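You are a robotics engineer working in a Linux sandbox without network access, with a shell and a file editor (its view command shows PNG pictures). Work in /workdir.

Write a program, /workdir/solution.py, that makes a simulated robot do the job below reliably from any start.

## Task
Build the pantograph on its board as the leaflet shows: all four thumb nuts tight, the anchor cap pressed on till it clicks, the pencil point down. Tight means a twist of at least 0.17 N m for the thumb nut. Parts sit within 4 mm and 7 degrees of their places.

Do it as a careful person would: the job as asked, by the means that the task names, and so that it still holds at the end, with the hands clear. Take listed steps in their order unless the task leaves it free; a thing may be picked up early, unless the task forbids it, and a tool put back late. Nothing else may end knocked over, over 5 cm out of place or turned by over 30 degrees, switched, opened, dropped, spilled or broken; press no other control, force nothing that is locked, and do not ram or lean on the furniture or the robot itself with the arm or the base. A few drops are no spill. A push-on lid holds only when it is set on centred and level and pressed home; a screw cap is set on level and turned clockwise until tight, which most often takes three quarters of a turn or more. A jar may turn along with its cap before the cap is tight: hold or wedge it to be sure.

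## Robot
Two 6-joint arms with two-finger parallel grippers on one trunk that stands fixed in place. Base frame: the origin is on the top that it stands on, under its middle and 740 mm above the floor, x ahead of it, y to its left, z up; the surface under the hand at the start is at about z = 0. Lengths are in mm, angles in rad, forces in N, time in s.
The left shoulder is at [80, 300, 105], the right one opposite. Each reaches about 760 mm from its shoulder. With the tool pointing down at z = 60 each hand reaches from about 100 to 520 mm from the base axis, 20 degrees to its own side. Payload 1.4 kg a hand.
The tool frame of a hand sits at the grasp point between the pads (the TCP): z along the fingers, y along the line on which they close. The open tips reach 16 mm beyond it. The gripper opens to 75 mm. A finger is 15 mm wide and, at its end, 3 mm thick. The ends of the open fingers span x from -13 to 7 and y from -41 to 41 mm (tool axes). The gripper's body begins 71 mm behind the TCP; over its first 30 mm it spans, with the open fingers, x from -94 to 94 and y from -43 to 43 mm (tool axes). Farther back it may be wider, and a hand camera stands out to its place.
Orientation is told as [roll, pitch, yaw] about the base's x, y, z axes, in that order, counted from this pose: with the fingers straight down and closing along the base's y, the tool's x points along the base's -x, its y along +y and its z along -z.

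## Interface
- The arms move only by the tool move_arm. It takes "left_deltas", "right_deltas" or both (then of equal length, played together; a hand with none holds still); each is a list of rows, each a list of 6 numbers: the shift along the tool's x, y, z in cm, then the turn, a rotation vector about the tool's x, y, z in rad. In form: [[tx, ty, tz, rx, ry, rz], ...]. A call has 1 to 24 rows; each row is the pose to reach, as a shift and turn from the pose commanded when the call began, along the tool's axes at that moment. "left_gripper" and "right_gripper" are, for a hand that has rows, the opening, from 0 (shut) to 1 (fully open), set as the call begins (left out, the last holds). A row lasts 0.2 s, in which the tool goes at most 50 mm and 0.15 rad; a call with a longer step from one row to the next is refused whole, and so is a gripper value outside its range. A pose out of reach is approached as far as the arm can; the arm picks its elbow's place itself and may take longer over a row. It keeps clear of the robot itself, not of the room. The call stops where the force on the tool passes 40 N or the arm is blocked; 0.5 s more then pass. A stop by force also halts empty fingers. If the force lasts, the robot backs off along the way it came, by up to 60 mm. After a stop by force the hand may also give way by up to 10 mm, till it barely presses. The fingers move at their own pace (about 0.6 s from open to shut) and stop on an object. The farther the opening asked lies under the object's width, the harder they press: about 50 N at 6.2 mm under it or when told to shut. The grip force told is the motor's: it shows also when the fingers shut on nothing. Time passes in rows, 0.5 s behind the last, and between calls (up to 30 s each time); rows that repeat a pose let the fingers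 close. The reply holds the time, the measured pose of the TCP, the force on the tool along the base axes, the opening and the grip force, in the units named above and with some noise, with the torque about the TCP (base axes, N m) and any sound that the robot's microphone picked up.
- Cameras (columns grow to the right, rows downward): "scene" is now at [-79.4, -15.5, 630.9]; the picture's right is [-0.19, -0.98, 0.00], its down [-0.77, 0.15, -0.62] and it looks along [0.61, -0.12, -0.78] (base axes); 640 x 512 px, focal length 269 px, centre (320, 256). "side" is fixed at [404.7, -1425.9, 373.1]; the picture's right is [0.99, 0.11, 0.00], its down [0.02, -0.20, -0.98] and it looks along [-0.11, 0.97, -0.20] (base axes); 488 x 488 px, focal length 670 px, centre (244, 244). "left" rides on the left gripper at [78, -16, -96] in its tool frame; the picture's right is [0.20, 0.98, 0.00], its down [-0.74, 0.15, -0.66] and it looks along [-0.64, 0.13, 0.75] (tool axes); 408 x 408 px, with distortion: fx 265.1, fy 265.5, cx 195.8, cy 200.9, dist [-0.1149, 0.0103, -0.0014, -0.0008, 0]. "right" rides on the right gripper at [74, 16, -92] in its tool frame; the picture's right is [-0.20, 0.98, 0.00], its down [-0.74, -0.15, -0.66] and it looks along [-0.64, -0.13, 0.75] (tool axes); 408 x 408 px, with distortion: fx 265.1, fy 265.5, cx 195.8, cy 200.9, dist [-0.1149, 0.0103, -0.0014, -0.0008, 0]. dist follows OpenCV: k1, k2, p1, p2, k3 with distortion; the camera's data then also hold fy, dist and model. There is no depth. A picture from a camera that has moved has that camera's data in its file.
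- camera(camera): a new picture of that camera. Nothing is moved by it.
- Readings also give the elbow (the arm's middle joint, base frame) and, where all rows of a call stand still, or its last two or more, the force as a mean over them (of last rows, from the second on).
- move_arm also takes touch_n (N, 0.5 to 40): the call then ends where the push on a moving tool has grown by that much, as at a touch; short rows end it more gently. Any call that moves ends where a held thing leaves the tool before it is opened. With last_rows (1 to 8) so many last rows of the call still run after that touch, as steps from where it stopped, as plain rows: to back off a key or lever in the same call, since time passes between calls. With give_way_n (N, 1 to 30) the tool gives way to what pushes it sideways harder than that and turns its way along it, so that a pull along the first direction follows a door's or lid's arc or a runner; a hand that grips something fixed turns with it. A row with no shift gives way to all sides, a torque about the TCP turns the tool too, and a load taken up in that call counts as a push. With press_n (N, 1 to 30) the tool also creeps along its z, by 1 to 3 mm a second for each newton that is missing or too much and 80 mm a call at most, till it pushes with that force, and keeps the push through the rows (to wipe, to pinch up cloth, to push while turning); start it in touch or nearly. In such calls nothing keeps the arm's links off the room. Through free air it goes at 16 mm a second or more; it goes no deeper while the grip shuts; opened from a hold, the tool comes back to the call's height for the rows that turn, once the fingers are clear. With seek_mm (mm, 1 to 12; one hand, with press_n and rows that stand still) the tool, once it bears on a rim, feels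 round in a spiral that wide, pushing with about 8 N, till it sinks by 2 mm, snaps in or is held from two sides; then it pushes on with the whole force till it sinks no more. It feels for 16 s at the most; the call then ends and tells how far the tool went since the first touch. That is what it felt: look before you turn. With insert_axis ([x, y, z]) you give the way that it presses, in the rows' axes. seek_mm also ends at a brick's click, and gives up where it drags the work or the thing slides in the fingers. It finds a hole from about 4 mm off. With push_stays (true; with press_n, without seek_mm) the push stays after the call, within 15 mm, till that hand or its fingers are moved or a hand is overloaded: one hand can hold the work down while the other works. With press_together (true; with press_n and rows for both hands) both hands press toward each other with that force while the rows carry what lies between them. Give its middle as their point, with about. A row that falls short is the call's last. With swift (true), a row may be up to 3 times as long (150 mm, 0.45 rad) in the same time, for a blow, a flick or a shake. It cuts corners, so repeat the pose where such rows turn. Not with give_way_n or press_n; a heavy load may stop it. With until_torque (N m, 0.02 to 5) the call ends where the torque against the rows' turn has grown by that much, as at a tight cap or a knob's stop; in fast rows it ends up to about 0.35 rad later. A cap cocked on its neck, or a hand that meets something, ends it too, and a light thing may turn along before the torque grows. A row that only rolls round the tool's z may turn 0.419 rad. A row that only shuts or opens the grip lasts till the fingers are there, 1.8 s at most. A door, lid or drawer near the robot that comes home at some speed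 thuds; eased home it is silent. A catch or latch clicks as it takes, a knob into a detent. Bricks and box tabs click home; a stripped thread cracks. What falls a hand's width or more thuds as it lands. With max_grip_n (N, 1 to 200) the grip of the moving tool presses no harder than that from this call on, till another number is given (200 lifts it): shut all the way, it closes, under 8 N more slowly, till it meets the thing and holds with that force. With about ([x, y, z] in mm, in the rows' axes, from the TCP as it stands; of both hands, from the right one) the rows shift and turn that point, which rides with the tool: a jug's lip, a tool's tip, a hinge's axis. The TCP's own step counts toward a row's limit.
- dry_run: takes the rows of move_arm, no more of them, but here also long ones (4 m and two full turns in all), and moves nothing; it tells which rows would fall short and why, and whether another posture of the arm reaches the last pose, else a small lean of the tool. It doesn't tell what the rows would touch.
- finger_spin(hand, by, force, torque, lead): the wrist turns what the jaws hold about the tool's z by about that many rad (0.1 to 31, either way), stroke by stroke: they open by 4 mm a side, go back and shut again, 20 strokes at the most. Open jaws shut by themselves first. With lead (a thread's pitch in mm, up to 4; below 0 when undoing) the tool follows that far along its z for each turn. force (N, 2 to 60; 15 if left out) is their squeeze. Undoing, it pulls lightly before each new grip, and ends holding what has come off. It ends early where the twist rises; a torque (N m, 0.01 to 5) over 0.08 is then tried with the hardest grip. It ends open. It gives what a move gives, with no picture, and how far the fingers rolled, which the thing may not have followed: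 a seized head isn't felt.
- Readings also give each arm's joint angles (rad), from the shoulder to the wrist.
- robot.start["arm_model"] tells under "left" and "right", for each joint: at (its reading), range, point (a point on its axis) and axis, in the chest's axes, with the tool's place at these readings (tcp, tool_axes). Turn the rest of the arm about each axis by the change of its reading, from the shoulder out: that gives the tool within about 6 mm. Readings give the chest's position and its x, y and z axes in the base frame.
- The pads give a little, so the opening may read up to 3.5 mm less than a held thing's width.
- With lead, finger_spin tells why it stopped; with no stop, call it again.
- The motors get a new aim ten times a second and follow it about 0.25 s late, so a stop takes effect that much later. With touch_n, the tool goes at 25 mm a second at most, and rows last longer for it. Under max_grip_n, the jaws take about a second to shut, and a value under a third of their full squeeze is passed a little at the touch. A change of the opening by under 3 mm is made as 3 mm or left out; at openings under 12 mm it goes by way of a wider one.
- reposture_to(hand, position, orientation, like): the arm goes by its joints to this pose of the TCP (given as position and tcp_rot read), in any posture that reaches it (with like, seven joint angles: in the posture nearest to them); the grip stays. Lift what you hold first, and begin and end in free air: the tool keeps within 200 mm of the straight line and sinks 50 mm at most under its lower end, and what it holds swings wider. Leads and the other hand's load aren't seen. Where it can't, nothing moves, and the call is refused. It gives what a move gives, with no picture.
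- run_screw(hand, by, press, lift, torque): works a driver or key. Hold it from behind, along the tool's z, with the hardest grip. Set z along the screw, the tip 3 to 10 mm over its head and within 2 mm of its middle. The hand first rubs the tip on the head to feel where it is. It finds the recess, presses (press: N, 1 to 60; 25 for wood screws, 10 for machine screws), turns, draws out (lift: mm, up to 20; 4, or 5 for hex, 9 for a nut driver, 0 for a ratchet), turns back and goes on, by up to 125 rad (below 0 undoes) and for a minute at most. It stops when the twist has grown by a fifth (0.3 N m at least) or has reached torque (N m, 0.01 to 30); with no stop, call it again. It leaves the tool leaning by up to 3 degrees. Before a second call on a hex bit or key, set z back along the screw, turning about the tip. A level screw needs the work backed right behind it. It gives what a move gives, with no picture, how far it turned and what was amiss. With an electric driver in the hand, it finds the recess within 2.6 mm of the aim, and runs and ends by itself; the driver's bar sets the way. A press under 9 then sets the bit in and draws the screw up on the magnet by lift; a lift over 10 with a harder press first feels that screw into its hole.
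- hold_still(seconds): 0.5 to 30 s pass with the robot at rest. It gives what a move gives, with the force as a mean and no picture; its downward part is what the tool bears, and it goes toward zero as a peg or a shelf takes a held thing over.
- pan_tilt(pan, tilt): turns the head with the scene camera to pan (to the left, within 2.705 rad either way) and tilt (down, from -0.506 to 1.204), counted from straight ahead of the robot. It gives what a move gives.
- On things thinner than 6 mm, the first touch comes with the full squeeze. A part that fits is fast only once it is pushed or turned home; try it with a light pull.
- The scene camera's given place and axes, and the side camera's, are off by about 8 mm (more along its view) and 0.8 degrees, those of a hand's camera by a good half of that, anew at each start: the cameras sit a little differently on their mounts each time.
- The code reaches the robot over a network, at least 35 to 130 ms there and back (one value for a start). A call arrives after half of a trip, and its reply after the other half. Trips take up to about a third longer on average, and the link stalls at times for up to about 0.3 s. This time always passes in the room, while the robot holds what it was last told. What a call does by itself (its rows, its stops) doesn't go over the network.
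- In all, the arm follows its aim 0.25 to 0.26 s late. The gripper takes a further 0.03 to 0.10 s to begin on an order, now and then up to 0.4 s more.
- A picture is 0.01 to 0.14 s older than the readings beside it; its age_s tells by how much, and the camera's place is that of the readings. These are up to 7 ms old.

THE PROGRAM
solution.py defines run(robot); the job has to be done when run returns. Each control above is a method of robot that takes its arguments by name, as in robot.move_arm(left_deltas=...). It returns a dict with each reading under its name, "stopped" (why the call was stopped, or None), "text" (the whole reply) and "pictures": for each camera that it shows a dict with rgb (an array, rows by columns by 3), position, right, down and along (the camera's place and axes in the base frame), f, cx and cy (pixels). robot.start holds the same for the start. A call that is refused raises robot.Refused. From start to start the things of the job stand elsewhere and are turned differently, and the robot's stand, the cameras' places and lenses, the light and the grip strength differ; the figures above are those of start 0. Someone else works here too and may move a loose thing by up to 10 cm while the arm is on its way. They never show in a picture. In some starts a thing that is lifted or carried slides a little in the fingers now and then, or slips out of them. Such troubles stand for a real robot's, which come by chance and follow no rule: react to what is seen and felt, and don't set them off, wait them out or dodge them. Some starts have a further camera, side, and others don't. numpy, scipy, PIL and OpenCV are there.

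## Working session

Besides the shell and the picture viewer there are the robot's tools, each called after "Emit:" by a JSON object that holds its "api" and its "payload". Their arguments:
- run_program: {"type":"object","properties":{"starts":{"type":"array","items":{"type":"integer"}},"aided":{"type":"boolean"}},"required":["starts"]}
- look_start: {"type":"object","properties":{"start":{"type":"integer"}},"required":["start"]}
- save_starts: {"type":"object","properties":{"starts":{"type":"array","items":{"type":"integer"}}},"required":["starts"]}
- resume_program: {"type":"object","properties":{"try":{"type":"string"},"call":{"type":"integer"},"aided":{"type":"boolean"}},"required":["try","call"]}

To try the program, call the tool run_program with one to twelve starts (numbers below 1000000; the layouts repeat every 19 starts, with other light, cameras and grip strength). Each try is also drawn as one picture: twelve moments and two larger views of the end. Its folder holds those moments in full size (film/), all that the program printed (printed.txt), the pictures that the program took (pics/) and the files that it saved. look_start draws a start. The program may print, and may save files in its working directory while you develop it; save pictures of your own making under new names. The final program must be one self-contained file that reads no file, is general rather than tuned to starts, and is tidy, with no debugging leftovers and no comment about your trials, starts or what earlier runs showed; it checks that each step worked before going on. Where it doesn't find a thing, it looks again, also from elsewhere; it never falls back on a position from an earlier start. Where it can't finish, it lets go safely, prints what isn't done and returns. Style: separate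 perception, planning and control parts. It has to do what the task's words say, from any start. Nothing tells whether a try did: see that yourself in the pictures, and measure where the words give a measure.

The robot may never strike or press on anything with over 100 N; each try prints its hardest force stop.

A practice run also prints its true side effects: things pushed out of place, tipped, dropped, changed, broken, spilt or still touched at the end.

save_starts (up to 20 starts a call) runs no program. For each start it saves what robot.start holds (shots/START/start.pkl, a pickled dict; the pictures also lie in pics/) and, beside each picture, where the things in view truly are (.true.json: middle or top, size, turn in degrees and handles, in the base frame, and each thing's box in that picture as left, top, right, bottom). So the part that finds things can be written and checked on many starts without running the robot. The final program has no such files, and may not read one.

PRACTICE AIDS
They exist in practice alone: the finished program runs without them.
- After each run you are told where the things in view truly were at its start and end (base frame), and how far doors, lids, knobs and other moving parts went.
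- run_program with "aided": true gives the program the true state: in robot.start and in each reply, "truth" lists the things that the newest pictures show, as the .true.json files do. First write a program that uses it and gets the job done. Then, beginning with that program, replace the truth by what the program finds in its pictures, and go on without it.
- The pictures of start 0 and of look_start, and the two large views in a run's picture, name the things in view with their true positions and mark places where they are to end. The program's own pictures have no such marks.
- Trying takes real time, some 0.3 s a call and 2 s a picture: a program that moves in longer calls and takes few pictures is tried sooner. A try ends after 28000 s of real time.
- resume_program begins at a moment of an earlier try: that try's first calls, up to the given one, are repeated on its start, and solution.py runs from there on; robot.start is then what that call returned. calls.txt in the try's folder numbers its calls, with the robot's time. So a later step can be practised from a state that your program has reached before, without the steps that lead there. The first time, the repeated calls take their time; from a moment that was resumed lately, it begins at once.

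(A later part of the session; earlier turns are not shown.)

```bash
cd /workdir && cat src/a_geometry.py src/b_shapes.py src/c_world.py
```

```text
"""Builds the pantograph of the leaflet with two soft-jointed arms and their hand cameras.

Lengths are in mm and angles in rad. A pose is a 4x4 matrix; a twist is a shift and a rotation vector.
"""
import functools
import itertools

import cv2
import numpy as np
from scipy.optimize import lsq_linear
from scipy.spatial import ConvexHull
from scipy.spatial.transform import Rotation

# ======================================================================================================
# Geometry
# ======================================================================================================

X, Y, Z = np.eye(3)
MRAD = 1e-3
DEG = np.pi / 180


def shift(x=0.0, y=0.0, z=0.0):
    pose = np.eye(4)
    pose[:3, 3] = x, y, z
    return pose


def turn(vector):
    pose = np.eye(4)
    pose[:3, :3] = cv2.Rodrigues(np.array(vector, float))[0]
    return pose


def pose_of(twist):
    return shift(*twist[:3]) @ turn(twist[3:])


def twist_of(pose):
    return np.r_[pose[:3, 3], Rotation.from_matrix(pose[:3, :3]).as_rotvec()]


def inverse(pose):
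    back = np.eye(4)
    back[:3, :3] = pose[:3, :3].T
    back[:3, 3] = -pose[:3, 3] @ pose[:3, :3]
    return back


def carry(pose, points):
    return np.asarray(points, float) @ pose[:3, :3].T + pose[:3, 3]


def place_of(pose):
    return pose[:3, 3].copy()


def yaw_of(pose):
    return np.arctan2(pose[1, 0], pose[0, 0])


def adjoint(pose):
    """Takes a twist from the pose's own axes to those that the pose is given in."""
    rotation = pose[:3, :3]
    return np.block([[rotation, np.cross(pose[:3, 3], rotation.T).T], [np.zeros((3, 3)), rotation]])


def unit(vectors):
    return vectors / (np.linalg.norm(vectors, axis=-1, keepdims=True) + 1e-12)


def wrap(angle, period=2 * np.pi):
    return (angle + period / 2) % period - period / 2


def tilt_of(pose):
    return np.arccos(np.clip(pose[2, 2], -1, 1))


def about(point, pose):
    """The same movement as the pose, made about this point."""
    return shift(*point) @ pose @ shift(*-np.asarray(point))


def apart(a, b):
    """The distance between two points as seen from above."""
    return np.linalg.norm((np.asarray(a)[..., :2] - np.asarray(b)[..., :2]), axis=-1)


def spread(*sigmas):
    return np.diag(np.square(np.array(sigmas, float)))


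# ======================================================================================================
# Kinematics. Joints: base, shoulder, elbow, wrist pitch, wrist side, roll; at zero the upper arm is
# upright and the tool points down.
# ======================================================================================================

HANDS = ('left', 'right')
SIDE = {'left': 1, 'right': -1}
DOWN = np.diag([-1.0, 1.0, -1.0, 1.0])
JOINT_AXES = (Z, Y, Y, Y, X, Z)
LINKS = ((20, 0, 0), (0, 0, 264.05), (245, 0, 59.95), (0, 0, -73.95), (0, 0, 0), (-44, 0, -166.3))
JOINT_LOW = np.array([-2.5, -1.5, -1.536, -3.1, -1.53, -2.059])
JOINT_HIGH = np.array([2.5, 2.05, 1.483, -0.035, 1.53, 2.059])
STRAIGHT_ELBOW = -0.9


def arm_base(hand):
    return np.array([60.0, 300.0 * SIDE[hand], 105.0])


def links(hand, joints):
    """The pose of each link at its joint, and last that of the flange."""
    pose = shift(*arm_base(hand))
    for angle, axis, link in zip(joints, JOINT_AXES, LINKS):
        pose = pose @ turn(axis * angle)
        yield pose
        pose = pose @ shift(*link)
    yield pose


def forward(hand, joints):
    """The tool's pose, and each joint's axis as a twist in the base frame (6x6)."""
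    poses, screws = list(links(hand, joints)), []
    for pose, axis in zip(poses, JOINT_AXES):
        (x, y, z), (a, b, c) = pose[:3, 3], pose[:3, :3] @ axis
        screws.append((y * c - z * b, z * a - x * c, x * b - y * a, a, b, c))
    return poses[-1] @ DOWN, np.array(screws).T


def joints_for(hand, tools):
    """The joint angles for poses of the tool; beyond reach, those of the arm stretched toward it."""
    flange = tools @ DOWN
    x, y, z = np.moveaxis(flange[..., :3, 3] - flange[..., :3, :3] @ LINKS[5] - arm_base(hand), -1, 0)
    base = np.arctan2(y, x)
    cos, sin = np.cos(base)[..., None], np.sin(base)[..., None]
    ahead, across = cos * flange[..., 0, :] + sin * flange[..., 1, :], cos * flange[..., 1, :] - sin * flange[..., 0, :]
    pitch = np.arctan2(ahead[..., 2], flange[..., 2, 2])
    out, up = np.hypot(x, y) - LINKS[0][0] - LINKS[3][2] * np.sin(pitch), z - LINKS[3][2] * np.cos(pitch)
    upper, fore, span = LINKS[1][2], np.linalg.norm(LINKS[2]), np.hypot(out, up)
    shoulder = np.arctan2(out, up) - np.arccos(np.clip((upper ** 2 + span ** 2 - fore ** 2) / (2 * upper * span), -1, 1))
    forearm = (np.arctan2(out - upper * np.sin(shoulder), up - upper * np.cos(shoulder))
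               - np.arctan2(LINKS[2][0], LINKS[2][2]))
    return np.stack([base, shoulder, forearm - shoulder, pitch - forearm,
                     -np.arcsin(np.clip(across[..., 2], -1, 1)), np.arctan2(across[..., 0], across[..., 1])], -1)


def joint_margin(joints):
    """How far the joints are from their stops, and the elbow from being nearly straight."""
    return np.minimum(np.minimum(joints - JOINT_LOW, JOINT_HIGH - joints).min(-1), (joints[..., 2] - STRAIGHT_ELBOW) / 2)


def read_pose(reply, hand):
    pose = shift(*reply[hand + '_position'])
    pose[:3, :3] = Rotation.from_euler('xyz', reply[hand + '_tcp_rot']).as_matrix()
    return pose @ DOWN


# ======================================================================================================
# What the things look like: convex solids with a colour each
# ======================================================================================================

# Lightness, redness and yellowness, as logarithms against the grey of the table.
TONES = {
    'table': (0, 0, 0), 'walnut': (0, 0.27, 0.22), 'walnut pocket': (-0.6, 0.27, 0.22), 'ring': (0, 0.72, 0.15),
    'pine': (0.3, 0.12, 0.22), 'pine pocket': (-0.1, 0.14, 0.25), 'beech': (0.25, 0.24, 0.24),
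    'hole': (-0.8, 0.25, 0.3), 'brass': (-0.1, 0.22, 0.85), 'black': (-0.9, 0, 0), 'red': (-0.4, 0.85, 0.05),
    'blue': (-0.3, -0.65, -0.4), 'steel': (0, 0, 0), 'paper': (0.8, 0, 0), 'gripper': (-0.7, 0, 0),
}
MATERIALS = list(TONES)
TONE_TABLE = np.array([TONES[name] for name in MATERIALS], float)
TONE_OF_RGB = np.array([[1 / 3, 1 / 3, 1 / 3], [1, -1, 0], [0, 1, -1]])
TONE_TRUST = np.array([0.3, 1.0, 1.0])

BOARD_TOP = 18.0
POCKET_DEPTH = 7.0
HEAD_HEIGHT, PIVOT_HEIGHT = 18.0, 42.0
SEAT = BOARD_TOP - POCKET_DEPTH + HEAD_HEIGHT
BAR_PITCH, BAR_WIDTH, BAR_THICKNESS = 95.0, 22.0, 8.0
NUT_RADIUS, NUT_HEIGHT, NUT_COLLAR = 12.5, 14.0, 5.0
CAP_RADIUS, CAP_HEIGHT = 9.0, 18.0
PENCIL_RADIUS, PENCIL_LENGTH = 5.5, 80.0
ANCHOR_TOP = 46.0
RAIL_TOP = 26.0

# The joints of the linkage on the board: x runs along its long side to the right, y away from the robot.
HALF = BAR_PITCH / np.sqrt(2)
SITES = {'left': (-HALF, 5), 'top': (0, 5 + HALF), 'right': (HALF, 5), 'tracer': (0, 5 - HALF),
         'anchor': (-2 * HALF, 5 - HALF), 'pencil': (2 * HALF, 5 - HALF)}
JOINT_SITES = ('left', 'top', 'right', 'tracer')
TRAY_POCKETS = [(x, 5) for x in (-84, -28, 28, 84)]
TRAY_PEGS = [(x, -70) for x in (-84, -28, 28, 84)] + [(-28, 76)]
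TUBE_SITE, TUBE_FLOOR, TUBE_TOP = (28, 76), 4.0, 40.0


class Solid:
    """A convex solid, with points along its edges. weight tells how well its outline can be measured."""

    def __init__(self, vertices, material, step=2.0, weight=1.0, flat=False):
        self.vertices = np.array(vertices, float)
        self.material, self.weight, self.flat = MATERIALS.index(material), weight, flat
        hull = ConvexHull(self.vertices)
        self.planes = hull.equations[np.unique(hull.equations.round(3) + 0.0, axis=0, return_index=True)[1]]
        self.middle = (self.vertices.min(0) + self.vertices.max(0)) / 2
        self.radius = np.linalg.norm(self.vertices - self.middle, axis=1).max()
        rows = []
        for face, neighbours in enumerate(hull.neighbors):
            for corner, other in enumerate(neighbours):
                first, second = hull.equations[[face, other], :3]
                if other > face and first @ second < 1 - 1e-7:
                    a, b = self.vertices[np.delete(hull.simplices[face], corner)]
                    length = np.linalg.norm(b - a)
                    count = max(1, round(length / step)) if length > 0.3 else 0
                    rows += [(a + (b - a) * (k + 0.5) / count, (b - a) / length, first, second) for k in range(count)]
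        self.edges = np.array(rows)
        self.triangles = self.vertices[hull.simplices]


def skin_of(solids, step):
    """Points all over the solids, about a step apart."""
    points = []
    for a, b, c in np.vstack([solid.triangles for solid in solids]):
        count = int(max(np.linalg.norm([b - a, c - a, c - b], axis=1)) / step * 1.5) + 1
        points += [a + (b - a) * i / count + (c - a) * j / count for i in range(count + 1) for j in range(count + 1 - i)]
    points = np.array(points)[np.unique(np.round(np.array(points) / step), axis=0, return_index=True)[1]]
    return np.vstack([points] + [solid.vertices for solid in solids])


def ring(radius, z, sides=24, at=(0, 0), phase=0.0):
    angles = phase + np.arange(sides) * 2 * np.pi / sides
    return np.c_[at[0] + radius * np.cos(angles), at[1] + radius * np.sin(angles), np.full(sides, z)]


def lathe(profile, material, sides=24, at=(0, 0), phase=0.0, **options):
    return Solid(np.vstack([ring(radius, z, sides, at, phase) for radius, z in profile]), material, **options)


def spot(radius, z, material, sides=16, at=(0, 0), phase=0.0, layer=1, **options):
    """A mark on a flat face."""
    return lathe([(radius, z - 0.03 * layer), (radius, z + 0.03 * layer)], material, sides, at, phase, flat=True,
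                 **options)


def box(xs, ys, zs, material, **options):
    return Solid(list(itertools.product(xs, ys, zs)), material, **options)


def hex_pocket(at, material, weight):
    return spot(10.1, BOARD_TOP, material, 6, at, 30 * DEG, layer=3, step=3, weight=weight)


def board_solids():
    tracer, anchor = SITES['tracer'], SITES['anchor']
    return [box((-165.2, 165.2), (-105.2, 105.2), (0, BOARD_TOP), 'walnut', step=7),
            box((94.0, 160.6), (-99.5, -28.95), (BOARD_TOP - 0.1, BOARD_TOP + 0.1), 'paper', step=7, flat=True),
            spot(17.1, BOARD_TOP, 'ring', 32, tracer, step=4), spot(13.45, BOARD_TOP, 'walnut', 32, tracer, layer=2, step=4),
            lathe([(13.3, BOARD_TOP), (13.3, 19.5), (8.5, 24)], 'brass', 24, anchor, weight=0.3),
            lathe([(9, 24), (9, SEAT)], 'brass', 24, anchor, weight=0.2),
            lathe([(2.9, SEAT), (2.9, ANCHOR_TOP - 1.5), (2, ANCHOR_TOP)], 'brass', 12, anchor, weight=0.3),
            *[hex_pocket(SITES[site], 'walnut pocket', 0.3) for site in JOINT_SITES]]


def tray_solids():
    """The board that the small parts come on."""
    return [box((-120, 120), (-110, 110), (0, BOARD_TOP), 'pine', step=7),
            lathe([(9.5, BOARD_TOP), (9.5, TUBE_TOP)], 'pine', 12, TUBE_SITE, weight=0),
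            *[lathe([(2.5, BOARD_TOP), (2.5, 24)], 'pine', 6, site, weight=0) for site in TRAY_PEGS],
            *[hex_pocket(site, 'pine pocket', 0) for site in TRAY_POCKETS]]


def rack_solids():
    """The board that the bars come on."""
    return [box((-120, 120), (-110, 110), (0, BOARD_TOP), 'pine', step=7),
            *[box((x - 4, x + 4), (-100, 100), (BOARD_TOP, RAIL_TOP), 'pine', step=7, weight=0) for x in (-35, 35)]]


def leaflet_solids():
    """It leans back on its lower edge."""
    return [Solid([(x, y + thickness, z) for x in (-210, 210) for y, z in ((0, 0), (190, 265)) for thickness in (0, 3)],
                  'paper', step=12)]


def stand_solids():
    """The head's mast and the arms' feet with their plates."""
    feet = [arm_base(hand)[:2] for hand in HANDS]
    return [lathe([(70, 0), (70, 60)], 'gripper', 12, (-30, 0), step=50, weight=0),
            lathe([(40, 0), (40, 400)], 'gripper', 12, (-50, 0), step=50, weight=0),
            *[lathe([(72, 0), (72, 150)], 'gripper', 12, foot, step=50, weight=0) for foot in feet],
            *[box((x - 42, x + 42), (y - 150, y + 150), (0, 6), 'gripper', step=50, weight=0) for x, y in feet]]


def pivot_solids(material):
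    return [lathe([(9.24, 0), (9.24, HEAD_HEIGHT)], material, 6, phase=30 * DEG),
            lathe([(2.9, HEAD_HEIGHT), (2.9, PIVOT_HEIGHT - 12)], 'steel', 12, weight=0),
            lathe([(2.9, PIVOT_HEIGHT - 12), (2.9, PIVOT_HEIGHT - 1), (2.2, PIVOT_HEIGHT)], 'steel', 12, weight=0.6)]


def nut_solids():
    """A disc on a narrow collar."""
    return [lathe([(12.1, NUT_COLLAR), (12.1, NUT_HEIGHT)], 'brass', 32),
            lathe([(6, 0), (6, NUT_COLLAR)], 'brass', 16),
            spot(2.4, NUT_HEIGHT, 'hole', 12), spot(2.4, 0, 'hole', 12)]


def cap_solids():
    return [lathe([(8.7, 0), (8.7, 15), (6.2, 16.8), (2, CAP_HEIGHT)], 'blue'), spot(3.0, 0, 'hole', 12, weight=0.5)]


def pencil_solids():
    return [lathe([(5.2, 12), (5.2, PENCIL_LENGTH - 1), (4.2, PENCIL_LENGTH)], 'black', step=3),
            lathe([(0.5, 0), (5.2, 12)], 'beech', 12, weight=0),
            lathe([(5.3, 61), (5.3, 64)], 'brass', 24, weight=0.5)]


def bar_solids(holes, socket=None):
    ends = [min(holes), max(holes) if socket is None else socket]
    solids = [Solid(np.vstack([ring(BAR_WIDTH / 2, z, 20, (x, 0), 9 * DEG) for x in ends for z in (0, BAR_THICKNESS)]),
                    'beech', step=4)]
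    solids += [spot(3.7, z, 'hole', at=(x, 0)) for x in holes for z in (0, BAR_THICKNESS)]
    if socket is not None:
        solids += [lathe([(10.5, BAR_THICKNESS), (10.5, 22)], 'brass', at=(socket, 0), step=3),
                   spot(6.0, 22, 'hole', at=(socket, 0), weight=0)]
    return solids


# Four sections of a finger from its tip up, in tool axes with the jaws shut.
FINGER = np.array([[(6.5, 0, 13.85), (6.5, 2.6, 13.85), (-5.8, 0, 13.85), (-5.8, 1.5, 13.85)],
                   [(6.8, 0.66, -13.4), (6.8, 7.3, -13.4), (-33.4, 0.7, -19.05), (-33.4, 6, -19.05)],
                   [(6.9, 2.5, -45.4), (6.9, 20.6, -45.4), (-74.3, 1.55, -42.6), (-74.3, 23.2, -42.6)],
                   [(8, 2.5, -64), (8, 30, -64), (-76, 1.55, -64), (-76, 33, -64)]])


def finger_solids(side):
    sections = FINGER * [1, side, 1]
    return [Solid(np.vstack(sections[k:k + 2]), 'gripper', step=step, weight=weight)
            for k, step, weight in ((0, 1.5, 1), (1, 3, 1), (2, 8, 0))]


def palm_solids():
    return [box((-94, 8), (-55, 55), (-100, -64), 'gripper', step=10, weight=0)]


def housing_solids():
    """The gripper's body with its camera, and the wrist, for keeping clear."""
    return [box((-94, 96), (-45, 45), (-125, -70), 'gripper', step=50, weight=0),
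            box((-85, 8), (-50, 50), (-85, -62), 'gripper', step=50, weight=0),
            box((-86, -2), (-42, 42), (-250, -125), 'gripper', step=50, weight=0)]


class Kind:
    """What parts of one sort have in common. The first solid is the one that it is known by. turns is how many equal
    ways it can stand (0: round), rests are the tilts in degrees that it stays lying at, and zone tells where it is
    gripped: for a bar the places along it, else from what height to what height."""

    def __init__(self, solids, turns, width, rests, zone):
        self.solids, self.turns, self.width, self.rests, self.zone = solids, turns, width, rests, zone
        self.is_bar = width == BAR_WIDTH
        self.middle = solids[0].middle
        self.colours = list(dict.fromkeys(MATERIALS[solid.material] for solid in solids if solid.weight == 1 and not solid.flat))
        self.skin = skin_of([solid for solid in solids if not solid.flat], 5)
        self.equals = np.array([turn(Z * 2 * np.pi * k / (turns or 24)) for k in range(turns or 24)])

    def lying(self, attitude):
        """The pose with this attitude in which the part touches the plane z = 0 with its middle over the origin."""
        x, y, _ = attitude[:3, :3] @ self.middle
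        return shift(-x, -y, -(self.skin @ attitude[2, :3]).min()) @ attitude


KINDS = {
    'black pivot': Kind(pivot_solids('black'), 6, 6, (0, 90), (HEAD_HEIGHT + 2, None)),
    'tracer pivot': Kind(pivot_solids('red'), 6, 6, (0, 90), (HEAD_HEIGHT + 2, None)),
    'plain long bar': Kind(bar_solids((-95, 0, 95)), 2, BAR_WIDTH, (0,), (0, -18, 18, -55, 55, -72, 72)),
    'socket bar': Kind(bar_solids((-95, 0), 95), 1, BAR_WIDTH, (0,), (18, 0, 55, -18, -55, -70)),
    'short bar': Kind(bar_solids((-47.5, 47.5)), 2, BAR_WIDTH, (0,), (0, -15, 15)),
    'thumb nut': Kind(nut_solids(), 0, 2 * NUT_RADIUS, (0, 90, 180), (3.0, NUT_HEIGHT - 1.8)),
    'anchor cap': Kind(cap_solids(), 0, 2 * CAP_RADIUS, (0, 90), (3.5, CAP_HEIGHT - 2)),
    'pencil': Kind(pencil_solids(), 0, 2 * PENCIL_RADIUS, (90,), (60.0, None)),
}


# ======================================================================================================
# The estimate: where everything is, and how each arm errs, in one Kalman filter
# ======================================================================================================

class Body:
    """A rigid thing. Its pose is counted from its parent: another body, an arm's model or None for the base frame."""

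    def __init__(self, name, solids, parent=None, pose=None, slot=None):
        self.name, self.solids, self.parent, self.pose, self.slot = name, solids, parent, pose, slot

    @property
    def known(self):
        return self.pose is not None

    @property
    def kind(self):
        return KINDS[self.name]

    def rides_on(self, other):
        return self.parent is other or (isinstance(self.parent, Body) and self.parent.rides_on(other))


class ArmModel:
    """The true joint angles are the read ones plus an offset, a sag under the arm's weight, a play and a slack
    that is new with every move. The arm's foot is a little off, too."""
    SAG_JOINTS = (1, 2, 3, 4)
    MASSES = {1: 1.2, 2: 1.0, 3: 0.45, 5: 0.8}
    PLAY = np.array([3.5, 1.6, 1.0, 1.2, 2.1, 1.5]) * MRAD
    MEAN = np.r_[np.array([0, 5, 0, 0, 0, 0, 0.8, 0.6, 11, 8]) * MRAD, -PLAY, np.zeros(6), 0, 0, -1.8, 0, -13 * MRAD, 0]
    SIGMA = np.r_[np.array([22, 14, 20, 30, 22, 35, 1, 3, 6, 4] + [0.6] * 6 + [0.9] * 6) * MRAD, 1.2, 1.8, 1.5, 4 * MRAD, 4 * MRAD, 0]
    SLACK, JOINT_TERMS, FOOT = slice(16, 22), slice(0, 22), slice(22, 28)

    def __init__(self, hand, slot, joints):
        self.hand, self.slot, self.joints = hand, slot, joints
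        self.errors, self.play = self.MEAN.copy(), np.zeros(6)
        self.last = None, None

    def gravity(self, joints):
        """The torque of the arm's own weight on each joint, in N m."""
        screws, poses, torque = forward(self.hand, joints)[1], list(links(self.hand, joints)), np.zeros(6)
        for index, mass in self.MASSES.items():
            x, y, _ = carry(poses[index], np.array(LINKS[index]) * 0.5)
            torque[:index + 1] += mass * 9.81e-3 * np.array([0, 0, -1, -y, x, 0]) @ screws[:, :index + 1]
        return torque

    def terms(self, joints, play):
        return np.c_[np.eye(6), np.diag(self.gravity(joints))[:, self.SAG_JOINTS], np.diag(play), np.eye(6)]

    def true_joints(self, joints):
        return joints + self.terms(joints, self.play) @ self.errors[self.JOINT_TERMS]

    def foot(self):
        base = shift(*arm_base(self.hand))
        return base @ pose_of(self.errors[self.FOOT]) @ inverse(base)

    def tool(self, joints=None):
        """Where the tool truly is when the motors read these angles, or their present ones."""
        joints = self.joints if joints is None else joints
        key = joints.tobytes(), self.play.tobytes(), self.errors.tobytes()
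        if key != self.last[0]:
            self.last = key, self.foot() @ forward(self.hand, self.true_joints(joints))[0]
        return self.last[1]

    def sensitivity(self):
        screws = adjoint(self.foot()) @ forward(self.hand, self.true_joints(self.joints))[1]
        return np.c_[screws @ self.terms(self.joints, self.play), adjoint(shift(*arm_base(self.hand)))]

    def joints_to_read(self, tool):
        """What the motors read when the tool truly stands at this pose."""
        true = joints = joints_for(self.hand, inverse(self.foot()) @ tool)
        for _ in range(2):
            joints = joints + true - self.true_joints(joints)
        return joints

    def joints_roughly(self, tools):
        """The same for many poses at once, with the errors of a usual posture."""
        usual = np.array([0, 0.5, 0.2, -0.7, 0, 0])
        return joints_for(self.hand, inverse(self.foot()) @ tools) + usual - self.true_joints(usual)


class World:
    def __init__(self):
        self.covariance = np.zeros((0, 0))
        self.bodies, self.arms = [], {}

    def reserve(self, covariance):
        start, size = len(self.covariance), len(covariance)
        self.covariance = np.pad(self.covariance, (0, size))
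        self.covariance[start:, start:] = covariance
        return slice(start, start + size)

    def add_arm(self, hand, joints):
        self.arms[hand] = ArmModel(hand, self.reserve(np.diag(ArmModel.SIGMA ** 2)), joints)
        return self.arms[hand]

    def add(self, name, solids, parent=None, pose=None, covariance=np.zeros((6, 6))):
        self.bodies.append(Body(name, solids, parent, pose, self.reserve(covariance)))
        return self.bodies[-1]

    def pose(self, body):
        if body is None:
            return np.eye(4)
        return body.tool() if isinstance(body, ArmModel) else self.pose(body.parent) @ body.pose

    def sensitivity(self, body):
        """How the filter's state moves the body, as a twist in the base frame."""
        if body is None:
            return np.zeros((6, len(self.covariance)))
        if isinstance(body, ArmModel):
            matrix = self.sensitivity(None)
            matrix[:, body.slot] = body.sensitivity()
            return matrix
        matrix = self.sensitivity(body.parent)
        matrix[:, body.slot] += adjoint(self.pose(body))
        return matrix

    def between(self, reference, body):
        """The body's pose from the reference, and how the state moves it along the body's own axes."""
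        pose = self.pose(body)
        return (inverse(self.pose(reference)) @ pose,
                adjoint(inverse(pose)) @ (self.sensitivity(body) - self.sensitivity(reference)))

    def put(self, body, parent, pose, covariance):
        """Starts a body's estimate afresh."""
        body.parent, body.pose = parent, pose
        self.covariance[body.slot, :] = self.covariance[:, body.slot] = 0
        self.covariance[body.slot, body.slot] = covariance

    def hand_over(self, body, parent):
        """From now on the body moves with this parent."""
        body.pose, matrix = self.between(parent, body)
        body.parent = parent
        self.covariance[body.slot, :] = matrix @ self.covariance
        self.covariance[:, body.slot] = self.covariance @ matrix.T

    def restate(self, body, change):
        """Takes other axes for a body that looks the same in them."""
        matrix = adjoint(inverse(change))
        body.pose = body.pose @ change
        self.covariance[body.slot, :] = matrix @ self.covariance[body.slot, :]
        self.covariance[:, body.slot] = self.covariance[:, body.slot] @ matrix.T

    def doubt(self, body, covariance):
        self.covariance[body.slot, body.slot] += covariance

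    def arm_moved(self, hand, joints):
        arm = self.arms[hand]
        step = joints - arm.joints
        arm.joints, arm.play = joints, np.clip(arm.play + step / arm.PLAY, -1, 1)
        keep = np.exp(-np.abs(step).sum() - np.minimum(0.04 + np.abs(step) / 0.01, 0.25))
        index = np.arange(arm.slot.start, arm.slot.stop)[arm.SLACK]
        arm.errors[arm.SLACK] *= keep
        self.covariance[index, :] *= keep[:, None]
        self.covariance[:, index] *= keep
        self.covariance[index, index] += (1 - keep ** 2) * arm.SIGMA[arm.SLACK] ** 2

    def fuse(self, reference, body, seen, information, floor):
        """Takes in a measured pose of the body from the reference; information may lack some directions."""
        step = np.zeros(len(self.covariance))
        for _ in range(3):
            expected, matrix = self.between(reference, body)
            cross = self.covariance @ matrix.T
            gain = cross @ np.linalg.solve(np.eye(6) + information @ (matrix @ cross + floor), information)
            change = gain @ (twist_of(inverse(expected) @ seen) + matrix @ step) - step
            self.nudge(change)
            step += change
            if np.abs(matrix @ change)[3:].max() < 0.01:
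                break
        self.covariance -= gain @ cross.T
        self.covariance = (self.covariance + self.covariance.T) / 2

    def nudge(self, change):
        for arm in self.arms.values():
            arm.errors += change[arm.slot]
        for body in self.bodies:
            if body.known and change[body.slot].any():
                body.pose = body.pose @ pose_of(change[body.slot])
```

```bash
cd /workdir && cat src/d_tracking.py src/e_finding.py
```

```text
# ======================================================================================================
# Perception: fitting a body's outline to a picture
# ======================================================================================================

class View:
    """A picture, with the body of the camera that took it."""

    def __init__(self, world, camera, picture):
        self.world, self.camera = world, camera
        self.info = {key: value for key, value in picture.items() if key != 'rgb'}  # DEV
        self.image = cv2.GaussianBlur(picture['rgb'].astype(np.float32), (0, 0), 0.5) + 10
        self.tones = np.log(self.image) @ TONE_OF_RGB.T.astype(np.float32)
        self.size = np.array(self.image.shape[1::-1])
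        self.focal = np.array([picture['f'], picture.get('fy', picture['f'])])
        self.centre = np.array([picture['cx'], picture['cy']])
        self.distortion = np.array(picture.get('dist', np.zeros(5)), float)
        self.slopes = {}
        self.mask_fingers()

    def mask_fingers(self):
        self.hidden = self.cover([body for body in self.world.bodies if body.name in ('finger', 'palm')
                                  and body.parent is self.camera.parent], 3)

    def project(self, points):
        x, y = np.moveaxis(points[..., :2] / np.maximum(points[..., 2:], 1.0), -1, 0)
        k1, k2, p1, p2, _ = self.distortion
        square = np.minimum(x * x + y * y, 3.0)
        scale = 1 + k1 * square + k2 * square ** 2
        return np.stack([x * scale + 2 * p1 * x * y + p2 * (square + 2 * x * x),
                         y * scale + 2 * p2 * x * y + p1 * (square + 2 * y * y)], -1) * self.focal + self.centre

    def rays(self, pixels):
        flat = cv2.undistortPoints(((pixels - self.centre) / self.focal).reshape(-1, 1, 2), np.eye(3), self.distortion)
        return unit(np.c_[flat[:, 0], np.ones(len(flat))])

    def pose_of(self, body):
        return inverse(self.world.pose(self.camera)) @ self.world.pose(body)

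    def inside(self, pixels, margin=2):
        return ((pixels >= margin) & (pixels <= self.size - 1 - margin)).all(-1)

    def silhouette(self, placed, margin):
        """The pixels that these (solid, pose) pairs take up."""
        mask = np.zeros(self.image.shape[:2], np.uint8)
        for solid, pose in placed:
            points = carry(pose, np.vstack([solid.vertices, solid.edges[:, 0]]))
            if (points[:, 2] > 10).sum() > 2:
                pixels = self.project(points[points[:, 2] > 10]).clip(-3000, 3000)
                cv2.fillConvexPoly(mask, cv2.convexHull((pixels * 8).round().astype(np.int32)), 1, shift=3)
        return cv2.dilate(mask, cv2.getStructuringElement(cv2.MORPH_ELLIPSE, (2 * margin + 1,) * 2)) > 0

    def cover(self, bodies, margin, materials=range(len(MATERIALS))):
        return self.silhouette([(solid, pose) for body in bodies for pose in [self.pose_of(body)] for solid in body.solids
                                if solid.material in materials], margin)

    def cast(self, rays, placed):
        """For each ray the distance, the solid and the material that it meets first among (body, pose) pairs."""
        camera = self.world.pose(self.camera)
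        depth = camera[2, 3] / np.maximum(-rays @ camera[2, :3], 1e-4)
        hit, material = np.zeros(len(rays), np.int64), np.zeros(len(rays), int)
        for body, pose in placed:
            eye, local = place_of(inverse(pose)), rays @ pose[:3, :3]
            for solid in body.solids:
                offset = solid.middle - eye
                near = np.flatnonzero(offset @ offset - np.maximum(local @ offset, 0) ** 2 < solid.radius ** 2)
                if len(near):
                    rate = local[near] @ solid.planes[:, :3].T
                    reach = -(solid.planes[:, :3] @ eye + solid.planes[:, 3]) / np.where(rate == 0, 1e-12, rate)
                    enter, leave = np.where(rate < 0, reach, 0).max(1), np.where(rate >= 0, reach, np.inf).min(1)
                    first = (enter < leave) & (enter < depth[near])
                    near = near[first]
                    depth[near], hit[near], material[near] = enter[first], id(solid), solid.material
        return depth, hit, material

    def slope(self, scale):
        """The step in tone across each pixel, along the columns and the rows, at this scale."""
        if scale not in self.slopes:
            soft = cv2.GaussianBlur(self.tones, (0, 0), scale)
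            gain = 2.5 * np.hypot(scale, 1.0) / 8
            self.slopes[scale] = np.concatenate([cv2.Sobel(soft, -1, 1, 0), cv2.Sobel(soft, -1, 0, 1)], -1) * gain
        return self.slopes[scale]


class Outline:
    """The points of a body's silhouette that a view should show, each with the change of tone across it.
    With whole, what rides on the body counts as a part of it."""

    def __init__(self, view, body, pose, whole=False):
        self.view, self.own = view, body.name == 'finger'
        eye = place_of(inverse(pose))
        members = [(body, np.eye(4))] + [(other, other.pose) for other in view.world.bodies if whole and other.parent is body]
        solids, frames = zip(*[(solid, frame) for member, frame in members for solid in member.solids if solid.weight])
        edges = np.vstack([solid.edges @ frame[:3, :3].T + np.outer([1, 0, 0, 0], place_of(frame))
                           for solid, frame in zip(solids, frames)])
        owner = np.repeat(np.arange(len(solids)), [len(solid.edges) for solid in solids])
        facing = np.einsum('nfk,nk->nf', edges[:, 2:], eye - edges[:, 0]) > 0
        spots = carry(pose, edges[:, 0])
        keep = (facing[:, 0] != facing[:, 1]) & (spots[:, 2] > 25) & view.inside(view.project(spots), -25)
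        edges, owner = edges[keep], owner[keep]
        self.points, self.tangents, self.outward = edges[:, 0], edges[:, 1], edges[:, 2] + edges[:, 3]
        self.weights, self.contrast = np.zeros(0), np.zeros((0, 3))
        if not len(edges):
            return
        pixels, normals = self.trace(pose)
        placed = [(other, pose @ inverse(view.pose_of(body)) @ view.pose_of(other) if other is body or other.rides_on(body)
                   else view.pose_of(other)) for other in view.world.bodies if other.known and other.solids]
        probes = pixels + np.array([-0.6, 0.6, 3.0, -2.2])[:, None, None] * normals
        depth, hit, material = (part.reshape(4, -1) for part in view.cast(view.rays(probes), placed))
        distance = np.linalg.norm(self.points - eye, axis=1)
        flat = np.array([solid.flat for solid in solids])[owner]
        step = TONE_TABLE[material[0]] - TONE_TABLE[material[1]]
        if self.own:
            step[:] = TONES['gripper']
        strength = (step ** 2) @ TONE_TRUST
        keep = ((hit[0] == np.array([id(solid) for solid in solids])[owner]) & (material[0] != material[1])
                & (depth[1] > distance * 0.985) & (material[2] == material[1]) & (material[3] == material[0])
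                & (strength > 0.02))
        resting = ~flat & (depth[1] < distance + 1.5)
        weights = np.array([solid.weight for solid in solids])[owner] * np.where(resting, 0.3, 1.0)
        contrast = (step * TONE_TRUST) / np.maximum(strength, 0.02)[:, None]
        self.points, self.tangents, self.outward = self.points[keep], self.tangents[keep], self.outward[keep]
        self.weights, self.contrast = weights[keep], contrast[keep]
        self.dev = [solids[k] for k in owner[keep]], resting[keep]  # DEV

    def trace(self, pose):
        """Where the points fall in the picture, and the outward normals there."""
        project = self.view.project
        pixels = project(carry(pose, self.points))
        normals = unit(project(carry(pose, self.points + 0.1 * self.tangents)) - pixels)[:, ::-1] * [1, -1]
        out = project(carry(pose, self.points + 0.1 * self.outward)) - pixels
        return pixels, normals * np.where((normals * out).sum(1) < 0, -1, 1)[:, None]

    def motion(self, pose):
        """How a twist of the body moves the points in the picture (n x 2 x 6)."""
        project = self.view.project
        pixels = project(carry(pose, self.points))
        along = np.stack([project(carry(pose, self.points + 0.1 * axis)) - pixels for axis in (X, Y, Z)], -1) / 0.1
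        return np.concatenate([along, np.cross(self.points[:, None], along)], -1)

    def visible(self, pixels):
        column, row = np.moveaxis(pixels.round().astype(int).clip(0, self.view.size - 1), -1, 0)
        return self.view.inside(pixels) & (self.own | ~self.view.hidden[row, column]), row, column

    def search(self, pose, covariance, random):
        """The pose within the covariance at which the outline meets the picture's edges best, by sampling."""
        subset = random.permutation(len(self.points))[:90]
        values, vectors = np.linalg.eigh(covariance)
        root = vectors * np.sqrt(np.maximum(values, 0))
        pixels, normals = (part[subset] for part in self.trace(pose))
        motion = self.motion(pose)[subset] @ root
        wanted = -(normals[:, :, None] * self.contrast[subset, None]).reshape(-1, 6).astype(np.float32)
        reach = np.sqrt(np.mean(np.sum(motion ** 2, (1, 2))))
        if reach < 1.5:
            return pose
        rates, axes = np.linalg.eigh(np.einsum('nij,nik->jk', motion, motion) / len(subset))
        draws = np.vstack([np.zeros(6), random.normal(size=(int(np.clip(reach * 120, 300, 3000)), 6))])
        for scale in [scale for scale in (4, 2) if reach > 2.5 * scale] + [1, 1]:
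            seen, row, column = self.visible(pixels + np.einsum('nij,kj->kni', motion, draws))
            response = np.einsum('kni,ni->kn', self.view.slope(scale)[row, column], wanted).clip(-0.3, 0.8)
            score = np.where(seen, response, 0.15) @ self.weights[subset] / self.weights[subset].sum()
            best = draws[np.argsort(0.008 * (draws ** 2).sum(1) - score)[:15]]
            jitter = axes * np.minimum(0.5, 0.8 * scale / np.sqrt(np.maximum(rates, 1e-9)))
            draws = np.vstack([best, np.repeat(best, 50, 0) + random.normal(size=(750, 6)) @ jitter.T])
        return pose @ pose_of(root @ best[0])

    def measure(self, pose, reach):
        """For each point whether it is in view, whether an edge lies within reach, and how far outward."""
        pixels, normals = self.trace(pose)
        steps = np.arange(-reach - 2, reach + 2.01, 0.5)
        lines = pixels[:, None] + steps[:, None] * normals[:, None]
        seen = self.visible(pixels[:, None] + np.array([-2, 0, 2])[:, None] * normals[:, None])[0].all(1)
        profile = np.mean([cv2.remap(self.view.image, (lines + side * normals[:, None, ::-1] * [1, -1]).astype(np.float32),
                                     None, cv2.INTER_LINEAR, borderMode=cv2.BORDER_REPLICATE) for side in (-0.8, 0, 0.8)], 0)
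        channels = self.contrast @ TONE_OF_RGB
        inner, outer, steps = profile[:, :-6], profile[:, 6:], steps[3:-3]
        response = np.einsum('nsk,nk->ns', np.log(inner / outer), channels)
        peak = np.argmax(np.minimum(response, 1.5) * (1 - 0.35 * (steps / reach) ** 2) + 0.05 * response, 1)
        index = np.arange(len(peak))
        level = (inner + outer)[index, peak]
        linear = np.einsum('nsk,nk->ns', (profile[:, 1:-5] - profile[:, 5:-1]) / level[:, None], channels)
        close = np.abs(np.arange(len(steps)) - peak[:, None]) <= 2
        top = np.argmax(np.where(close, linear, -np.inf), 1).clip(1, len(steps) - 2)
        before, at, after = (linear[index, top + k] for k in (-1, 0, 1))
        offset = steps[top] + 0.25 * np.clip((before - after) / np.minimum(before - 2 * at + after, -1e-6), -2, 2)
        return seen, seen & (response[index, peak] > 0.22) & (at >= np.maximum(before, after)), offset, normals

    def fit(self, pose, prior, covariance, reaches):
        """Draws the outline onto the edges; gives the Fit."""
        stiffness = np.zeros((7, 7))
        stiffness[:6, :6] = np.linalg.inv(covariance + spread(*[1e-2] * 3, *[1e-4] * 3))
        stiffness[6, 6] = 1 / 0.25 ** 2
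        for reach in reaches:
            seen, found, offset, normals = self.measure(pose, reach)
            rows = np.c_[np.einsum('ni,nij->nj', normals, self.motion(pose)), np.ones(len(offset))]
            weights = self.weights * found / max(1.0, (self.weights * found).sum() / 40)
            pull, step = np.r_[twist_of(inverse(pose) @ prior), 0], np.zeros(7)
            for scale in (reach / 2, reach / 3, reach / 4, reach / 4):
                trust = weights / (1 + ((offset - rows @ step) / scale) ** 2) / (0.15 * reach + 0.1) ** 2
                normal, slope = rows.T @ (rows * trust[:, None]), rows.T @ (trust * offset)
                step = np.linalg.solve(normal + stiffness, slope + stiffness @ pull)
            pose = pose @ pose_of(step[:6])
        good = found & (np.abs(offset - rows @ step) < 0.9)
        share = normal[:6, 6] / (normal[6, 6] + stiffness[6, 6])
        information = normal[:6, :6] - np.outer(share, normal[6, :6])
        rest = slope[:6] - share * slope[6] - information @ step[:6]
        free = np.linalg.solve(information + spread(*[0.5] * 3, *[20] * 3), rest)
        return Fit(pose, pose @ pose_of(free), information, self.weights @ good, self.weights @ seen)


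class Fit:
    """pose heeds the prior, seen only the picture. support and expected are weighted counts of outline points."""

    def __init__(self, pose, seen=None, information=None, support=0.0, expected=0.0):
        self.pose, self.seen, self.information, self.support, self.expected = pose, seen, information, support, expected
        self.quality = support / (expected + 1)
        self.good = support > 8 and self.quality > 0.55


RANDOM = np.random.default_rng(0)


def track(view, body, pose, covariance, whole=False):
    """Fits the body to the picture from a pose in the camera's frame and that pose's covariance."""
    outline = Outline(view, body, pose, whole)
    if len(outline.points) < 6:
        return Fit(pose)
    fit = outline.fit(outline.search(pose, covariance, RANDOM), pose, covariance, (4, 3))
    outline = Outline(view, body, fit.pose, whole)
    return outline.fit(fit.pose, pose, covariance, (3, 2, 2)) if len(outline.points) >= 6 else Fit(pose)


# ======================================================================================================
# Perception: the height of things, and finding them by their colours
# ======================================================================================================

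class Terrain:
    """The height of all that stands on the table, but for some bodies, on a grid."""
    CORNER, CELL, SHAPE = np.array([-300.0, -900.0]), 1.5, np.array([760, 1200])
    REACHES = (1.5, 4.5, 9.0, 18.0)
    DEPTHS = {'pine pocket': 5.0, 'walnut pocket': POCKET_DEPTH}

    def __init__(self, world, spared=()):
        self.heights = np.zeros(self.SHAPE, np.float32)
        for body in world.bodies:
            if body.known and body not in spared and not any(body.rides_on(arm) for arm in world.arms.values()):
                for solid in body.solids:
                    self.add(solid, world.pose(body))
        sizes = [2 * round(reach / self.CELL) + 1 for reach in self.REACHES]
        self.widened = [cv2.dilate(self.heights, cv2.getStructuringElement(cv2.MORPH_ELLIPSE, (size, size))).ravel()
                        for size in sizes]

    def add(self, solid, pose):
        depth = self.DEPTHS.get(MATERIALS[solid.material])
        corners = (carry(pose, solid.vertices)[:, :2] - self.CORNER) / self.CELL
        low, high = np.clip([corners.min(0), corners.max(0) + 2], 0, self.SHAPE).astype(int)
        if (solid.flat and not depth) or (high <= low).any():
            return
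        inside = np.zeros(high - low, np.uint8)
        cv2.fillConvexPoly(inside, cv2.convexHull(((corners - low)[:, ::-1] * 8).round().astype(np.int32)), 1, shift=3)
        cells = np.argwhere(inside) + low
        planes = solid.planes @ inverse(pose)
        planes = planes[planes[:, 2] > 0.1]
        tops = (-((cells * self.CELL + self.CORNER) @ planes[:, :2].T + planes[:, 3]) / planes[:, 2]).min(1)
        self.heights[tuple(cells.T)] = tops - depth if depth else np.maximum(self.heights[tuple(cells.T)], tops)

    def cells(self, points):
        rows, columns = (((points[..., k] - self.CORNER[k]) / self.CELL + 0.5).astype(np.int32).clip(0, self.SHAPE[k] - 1)
                         for k in (0, 1))
        return rows * int(self.SHAPE[1]) + columns

    def under(self, points):
        return self.heights.ravel()[self.cells(points)]

    def gap(self, poses, points, enough):
        """For each pose, about how near these points that ride with it come to anything, up to enough."""
        gaps = []
        for batch in np.array_split(poses.astype(np.float32), len(poses) // 200 + 1):
            placed = (batch[:, :3, :3] @ points.T.astype(np.float32) + batch[:, :3, 3:]).transpose(0, 2, 1)
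            cells = self.cells(placed)
            gaps.append(np.min([np.maximum((placed[..., 2] - widened[cells]).min(1), inner)
                                for inner, widened in zip((-np.inf,) + self.REACHES, self.widened) if inner < enough], 0))
        return np.minimum(np.concatenate(gaps), enough)


# The tones that the materials have from above, against the table, and how much they vary.
COLOURS = {'table': ((-0.1, 0, 0), (0.35, 0.035, 0.045)), 'paper': ((0.4, 0, 0), (0.2, 0.035, 0.045)),
           'walnut': ((-0.55, 0.28, 0.24), (0.22, 0.04, 0.045)), 'pine': ((-0.1, 0.13, 0.22), (0.32, 0.026, 0.05)),
           'beech': ((-0.25, 0.215, 0.3), (0.25, 0.026, 0.045)), 'brass': ((-0.65, 0.27, 0.75), (0.4, 0.08, 0.18)),
           'black': ((-1.6, 0.13, 0.15), (0.4, 0.13, 0.16)), 'red': ((-0.9, 0.75, 0.15), (0.35, 0.15, 0.13)),
           'blue': ((-0.6, -0.45, -0.35), (0.35, 0.15, 0.12))}
LOOK_ALIKES = {'red': ['ring'], 'black': ['walnut pocket', 'gripper']}


class Colours:
    """Tells for each pixel of a view how much it looks like each material, from -0.5 to 1."""

    def __init__(self, view):
        self.view, world = view, view.world
        self.blocked = view.hidden | view.cover([body for body in world.bodies if body.known and body.name in
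                                                 ('stand', 'leaflet')], 2) | self.arms()
        tones = view.tones - self.grey()
        self.distances = {name: np.square((tones - mean) / sigma).sum(-1) / 2 + np.log(sigma).sum()
                          for name, (mean, sigma) in COLOURS.items()}

    def arms(self):
        view, mask = self.view, np.zeros(self.view.image.shape[:2], np.uint8)
        for hand, arm in view.world.arms.items():
            if not view.camera.rides_on(arm):
                balls = [(*place_of(pose), radius) for pose, radius in zip(links(hand, arm.joints), (45, 42, 55, 50, 50))]
                balls += [(*carry(arm.tool(), (0, 0, -95)), 105), (*carry(arm.tool(), (0, 0, 0)), 48)]
                for ball in np.vstack([np.linspace(a, b, 10) for a, b in zip(balls, balls[1:])]):
                    point = carry(inverse(view.world.pose(view.camera)), ball[:3])
                    if point[2] > max(ball[3], 0.4 * np.linalg.norm(point)):
                        radius = view.focal[0] * ball[3] * np.linalg.norm(point) ** 0.5 / point[2] ** 1.5
                        cv2.circle(mask, view.project(point).round().astype(int).tolist(), int(radius), 1, -1)
        return mask > 0

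    def grey(self):
        """The tone that the table has in this picture, judged from the surfaces that are known."""
        view = self.view
        pixels = np.argwhere(~self.blocked[::8, ::8]) * 8
        rays = view.rays(pixels[:, ::-1].astype(float))
        depth, _, material = view.cast(rays, [(body, view.pose_of(body)) for body in view.world.bodies if body.known])
        x, y, _ = carry(view.world.pose(view.camera), rays * depth[:, None]).T
        far = 450 if all(body.known for body in view.world.bodies if 'board' in body.name) else 165
        names = np.array(MATERIALS)[material]
        sure = np.isin(names, ('walnut', 'pine')) | ((names == 'table') & (x > 0) & (x < far) & (np.abs(y) < 420))
        if sure.sum() < 20:
            names[:], sure[:] = 'table', True
        return np.median(view.tones[tuple(pixels[sure].T)] - [COLOURS[name][0] for name in names[sure]], 0)

    def evidence(self, *names):
        own, other = (np.min([distance for name, distance in self.distances.items() if (name in names) == wanted], 0)
                      for wanted in (True, False))
        return np.where(self.blocked, 0, np.clip((other - own) / 1.5, -0.5, 1)).astype(np.float32)

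    def unexplained(self, part):
        """The evidence for each of a part's colours, less what other known things account for."""
        others, found = [body for body in self.view.world.bodies if body.known and body is not part], {}
        for colour in part.kind.colours:
            alike = [MATERIALS.index(name) for name in [colour] + LOOK_ALIKES.get(colour, [])]
            evidence = self.evidence(colour)
            found[colour] = np.where(self.view.cover(others, 2, alike), np.minimum(evidence, -0.1), evidence)
        return found


def likeness(view, evidence, part, pose):
    """How well the part, in a pose from the camera, covers its colours in the view and nothing else: 1 at best, and
    not a number where the view cannot tell."""
    others = [(body, view.pose_of(body)) for body in view.world.bodies if body.known and body.solids and body is not part]
    reach = 2 * int(6 * view.focal[0] / max(np.linalg.norm(place_of(pose)), 100)) + 1
    scores = []
    for colour, image in evidence.items():
        own = view.silhouette([(solid, pose) for solid in part.solids if MATERIALS[solid.material] == colour], 0)
        values = image[own]
        if np.count_nonzero(values) > 8:
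            rays = view.rays(np.argwhere(own)[:, ::-1].astype(float))
            values = values[view.cast(rays, others)[0] > view.cast(rays, [(part, pose)])[0] - 3]
            close = image[cv2.dilate(own.astype(np.uint8), np.ones((reach, reach))) > 0]
            scores.append(values.sum() / max(np.maximum(close, 0).sum(), np.abs(values).sum(), 0.3 * own.sum()))
    return np.mean(scores) if scores else np.nan


def sightings(view, evidence, footprint, height, yaws, cell, count):
    """Lays the evidence flat at a height and gives the best (score, pose) matches of a convex footprint in it."""
    grid = np.stack([*np.meshgrid(np.arange(-40, 660, cell), np.arange(-780, 780, cell), indexing='ij')], -1)
    points = carry(inverse(view.world.pose(view.camera)) @ shift(0, 0, height), np.pad(grid, ((0, 0), (0, 0), (0, 1))))
    pixels = np.where(points[..., 2:] > 0.3 * np.linalg.norm(points, axis=-1, keepdims=True), view.project(points), -9)
    flat = cv2.remap(evidence, pixels.astype(np.float32), None, cv2.INTER_LINEAR)
    rim = int(np.ceil(9 / cell))
    half = int(np.linalg.norm(footprint[:, :2], axis=1).max() / cell) + rim + 3
    scores = []
    for yaw in yaws:
        shape = np.zeros((2 * half + 1,) * 2, np.uint8)
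        corners = (carry(turn(Z * yaw), footprint)[:, 1::-1] / cell + half) * 8
        cv2.fillConvexPoly(shape, cv2.convexHull(corners.round().astype(np.int32)), 1, shift=3)
        inner, outer = (cv2.dilate(shape, cv2.getStructuringElement(cv2.MORPH_ELLIPSE, (2 * k + 1,) * 2)) for k in (1, 1 + rim))
        inside, around = (cv2.filter2D(image, -1, mask / mask.sum(), borderType=cv2.BORDER_CONSTANT)
                          for image, mask in ((flat, shape), (np.maximum(flat, 0), outer - inner)))
        scores.append(inside - 0.8 * around)
    score, which, found = np.max(scores, 0), np.argmax(scores, 0), []
    for _ in range(count):
        best = np.unravel_index(score.argmax(), score.shape)
        found.append((score[best], shift(*grid[best], height) @ turn(Z * yaws[which[best]])))
        score[apart(grid, grid[best]) < max(24, 0.8 * np.ptp(footprint[:, 1]))] = -1
    return found


def part_sightings(view, evidence, part, count):
    """The (score, pose) pairs of where a view shows something like the part; each lies on the ray to its middle."""
    kind = part.kind
    footprint = carry(kind.lying(turn(Y * kind.rests[0] * DEG)), kind.solids[0].vertices)
    long = np.ptp(footprint[:, 0]) > 40
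    found = sightings(view, np.max(list(evidence.values()), 0), footprint * [1, 0.9, 1] if long else footprint * 0.8,
                      25, np.arange(0, 180, 4 if long else 180) * DEG, 2.5, count)
    return [(score, pose) for score, pose in found if score > (0.12 if long else 0.2)]


def attitudes(kind, yaw):
    """The ways that a part may lie, each with whether that is a flat and steady one."""
    if kind.is_bar:
        return [(turn(Z * (yaw + half)), steady) for half in (0, np.pi)[:3 - kind.turns] for steady in (True, False)]
    if 0 not in kind.rests:
        return [(turn(Z * (yaw + half)) @ turn(Y * 90 * DEG), steady) for half in (0, np.pi) for steady in (True, False)]
    ways = [(turn(Y * tilt * DEG) @ turn(Z * yaw * DEG), True) for tilt in kind.rests if tilt != 90
            for yaw in ((0, 20, 40) if kind.turns else (0,))]
    leaning = [(90, 12, True), (25, 6, False), (52, 8, False), (120, 8, False)]
    return ways + [(turn(Z * 2 * np.pi * k / count) @ turn(Y * tilt * DEG), steady)
                   for tilt, count, steady in leaning for k in range(count)]


def resting_poses(terrain, kind, eye, sighting, attitude):
    """The poses with this attitude, borne by the terrain, whose middle lies on the ray from the eye to a sighting."""
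    lying, ray = kind.lying(attitude), place_of(sighting) - eye
    around = terrain.under(place_of(sighting) + skin_of([box((-40, 40), (-40, 40), (0, 1), 'table')], 8))
    for level in np.unique(around[around < 60].round()):
        x, y, _ = eye + ray * (level + carry(lying, kind.middle)[2] - eye[2]) / ray[2]
        pose = shift(x, y, level) @ lying
        heights = terrain.under(carry(pose, kind.skin)) - level
        if np.mean(np.abs(heights) < 1.5) > 0.04 and np.mean(heights > 1.5) < (0.03 if kind.is_bar else 0.4):
            yield pose


def sliding(pose, distance, angle, lift=0.02, tilt=1e-4, point=(0, 0, 0)):
    """The covariance, in a body's own axes, of its moving about on a level top."""
    axes = adjoint(shift(*point) @ inverse(pose) @ shift(*place_of(pose)))
    return axes @ spread(distance, distance, lift, tilt, tilt, angle) @ axes.T


class Guess:
    """A way that a part may lie, with its pose counted from a nearby body, and how well views bear it out."""

    def __init__(self, world, part, near, pose, steady):
        self.part, self.near, self.steady, self.scores = part, near, steady, []
        self.first = self.pose = inverse(world.pose(near)) @ pose
        self.covariance = self.doubt(pose)

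    def doubt(self, pose):
        kind = self.part.kind
        return sliding(pose, *((5, 0.05) if kind.is_bar else (3, 0.25)),
                       *((0.4, 0.005) if self.steady else (4, 0.1) if kind.is_bar else (2, 0.2)), kind.middle)

    @property
    def score(self):
        return np.mean(self.scores) + 0.06 * self.steady

    def test(self, view, evidence):
        """Fits the guess to one more view and scores its outline and its colours; False if it is not in view."""
        frame, covariance = view.pose_of(self.near), self.covariance + spread(*[0.6] * 3, *[0.005] * 3)
        fit = track(view, self.part, frame @ self.pose, covariance)
        if fit.information is None:
            return False
        self.pose = inverse(frame) @ fit.pose
        self.covariance = np.linalg.inv(np.linalg.inv(covariance) + 0.5 * fit.information)
        self.scores.append(0.5 * (fit.quality + np.nan_to_num(likeness(view, evidence, self.part, fit.pose))))
        self.dev = getattr(self, 'dev', []) + [(round(fit.quality, 2), round(float(2 * self.scores[-1] - fit.quality), 2))]  # DEV
        return True

    def settled(self):
        """The fitted pose; for a steady one, with the height and the tilt that it must have."""
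        if not self.steady:
            return self.pose
        before, after = (carry(pose, self.part.kind.middle) for pose in (self.first, self.pose))
        return shift(*(after - before)[:2]) @ about(before, turn(Z * yaw_of(self.pose @ inverse(self.first)))) @ self.first
```

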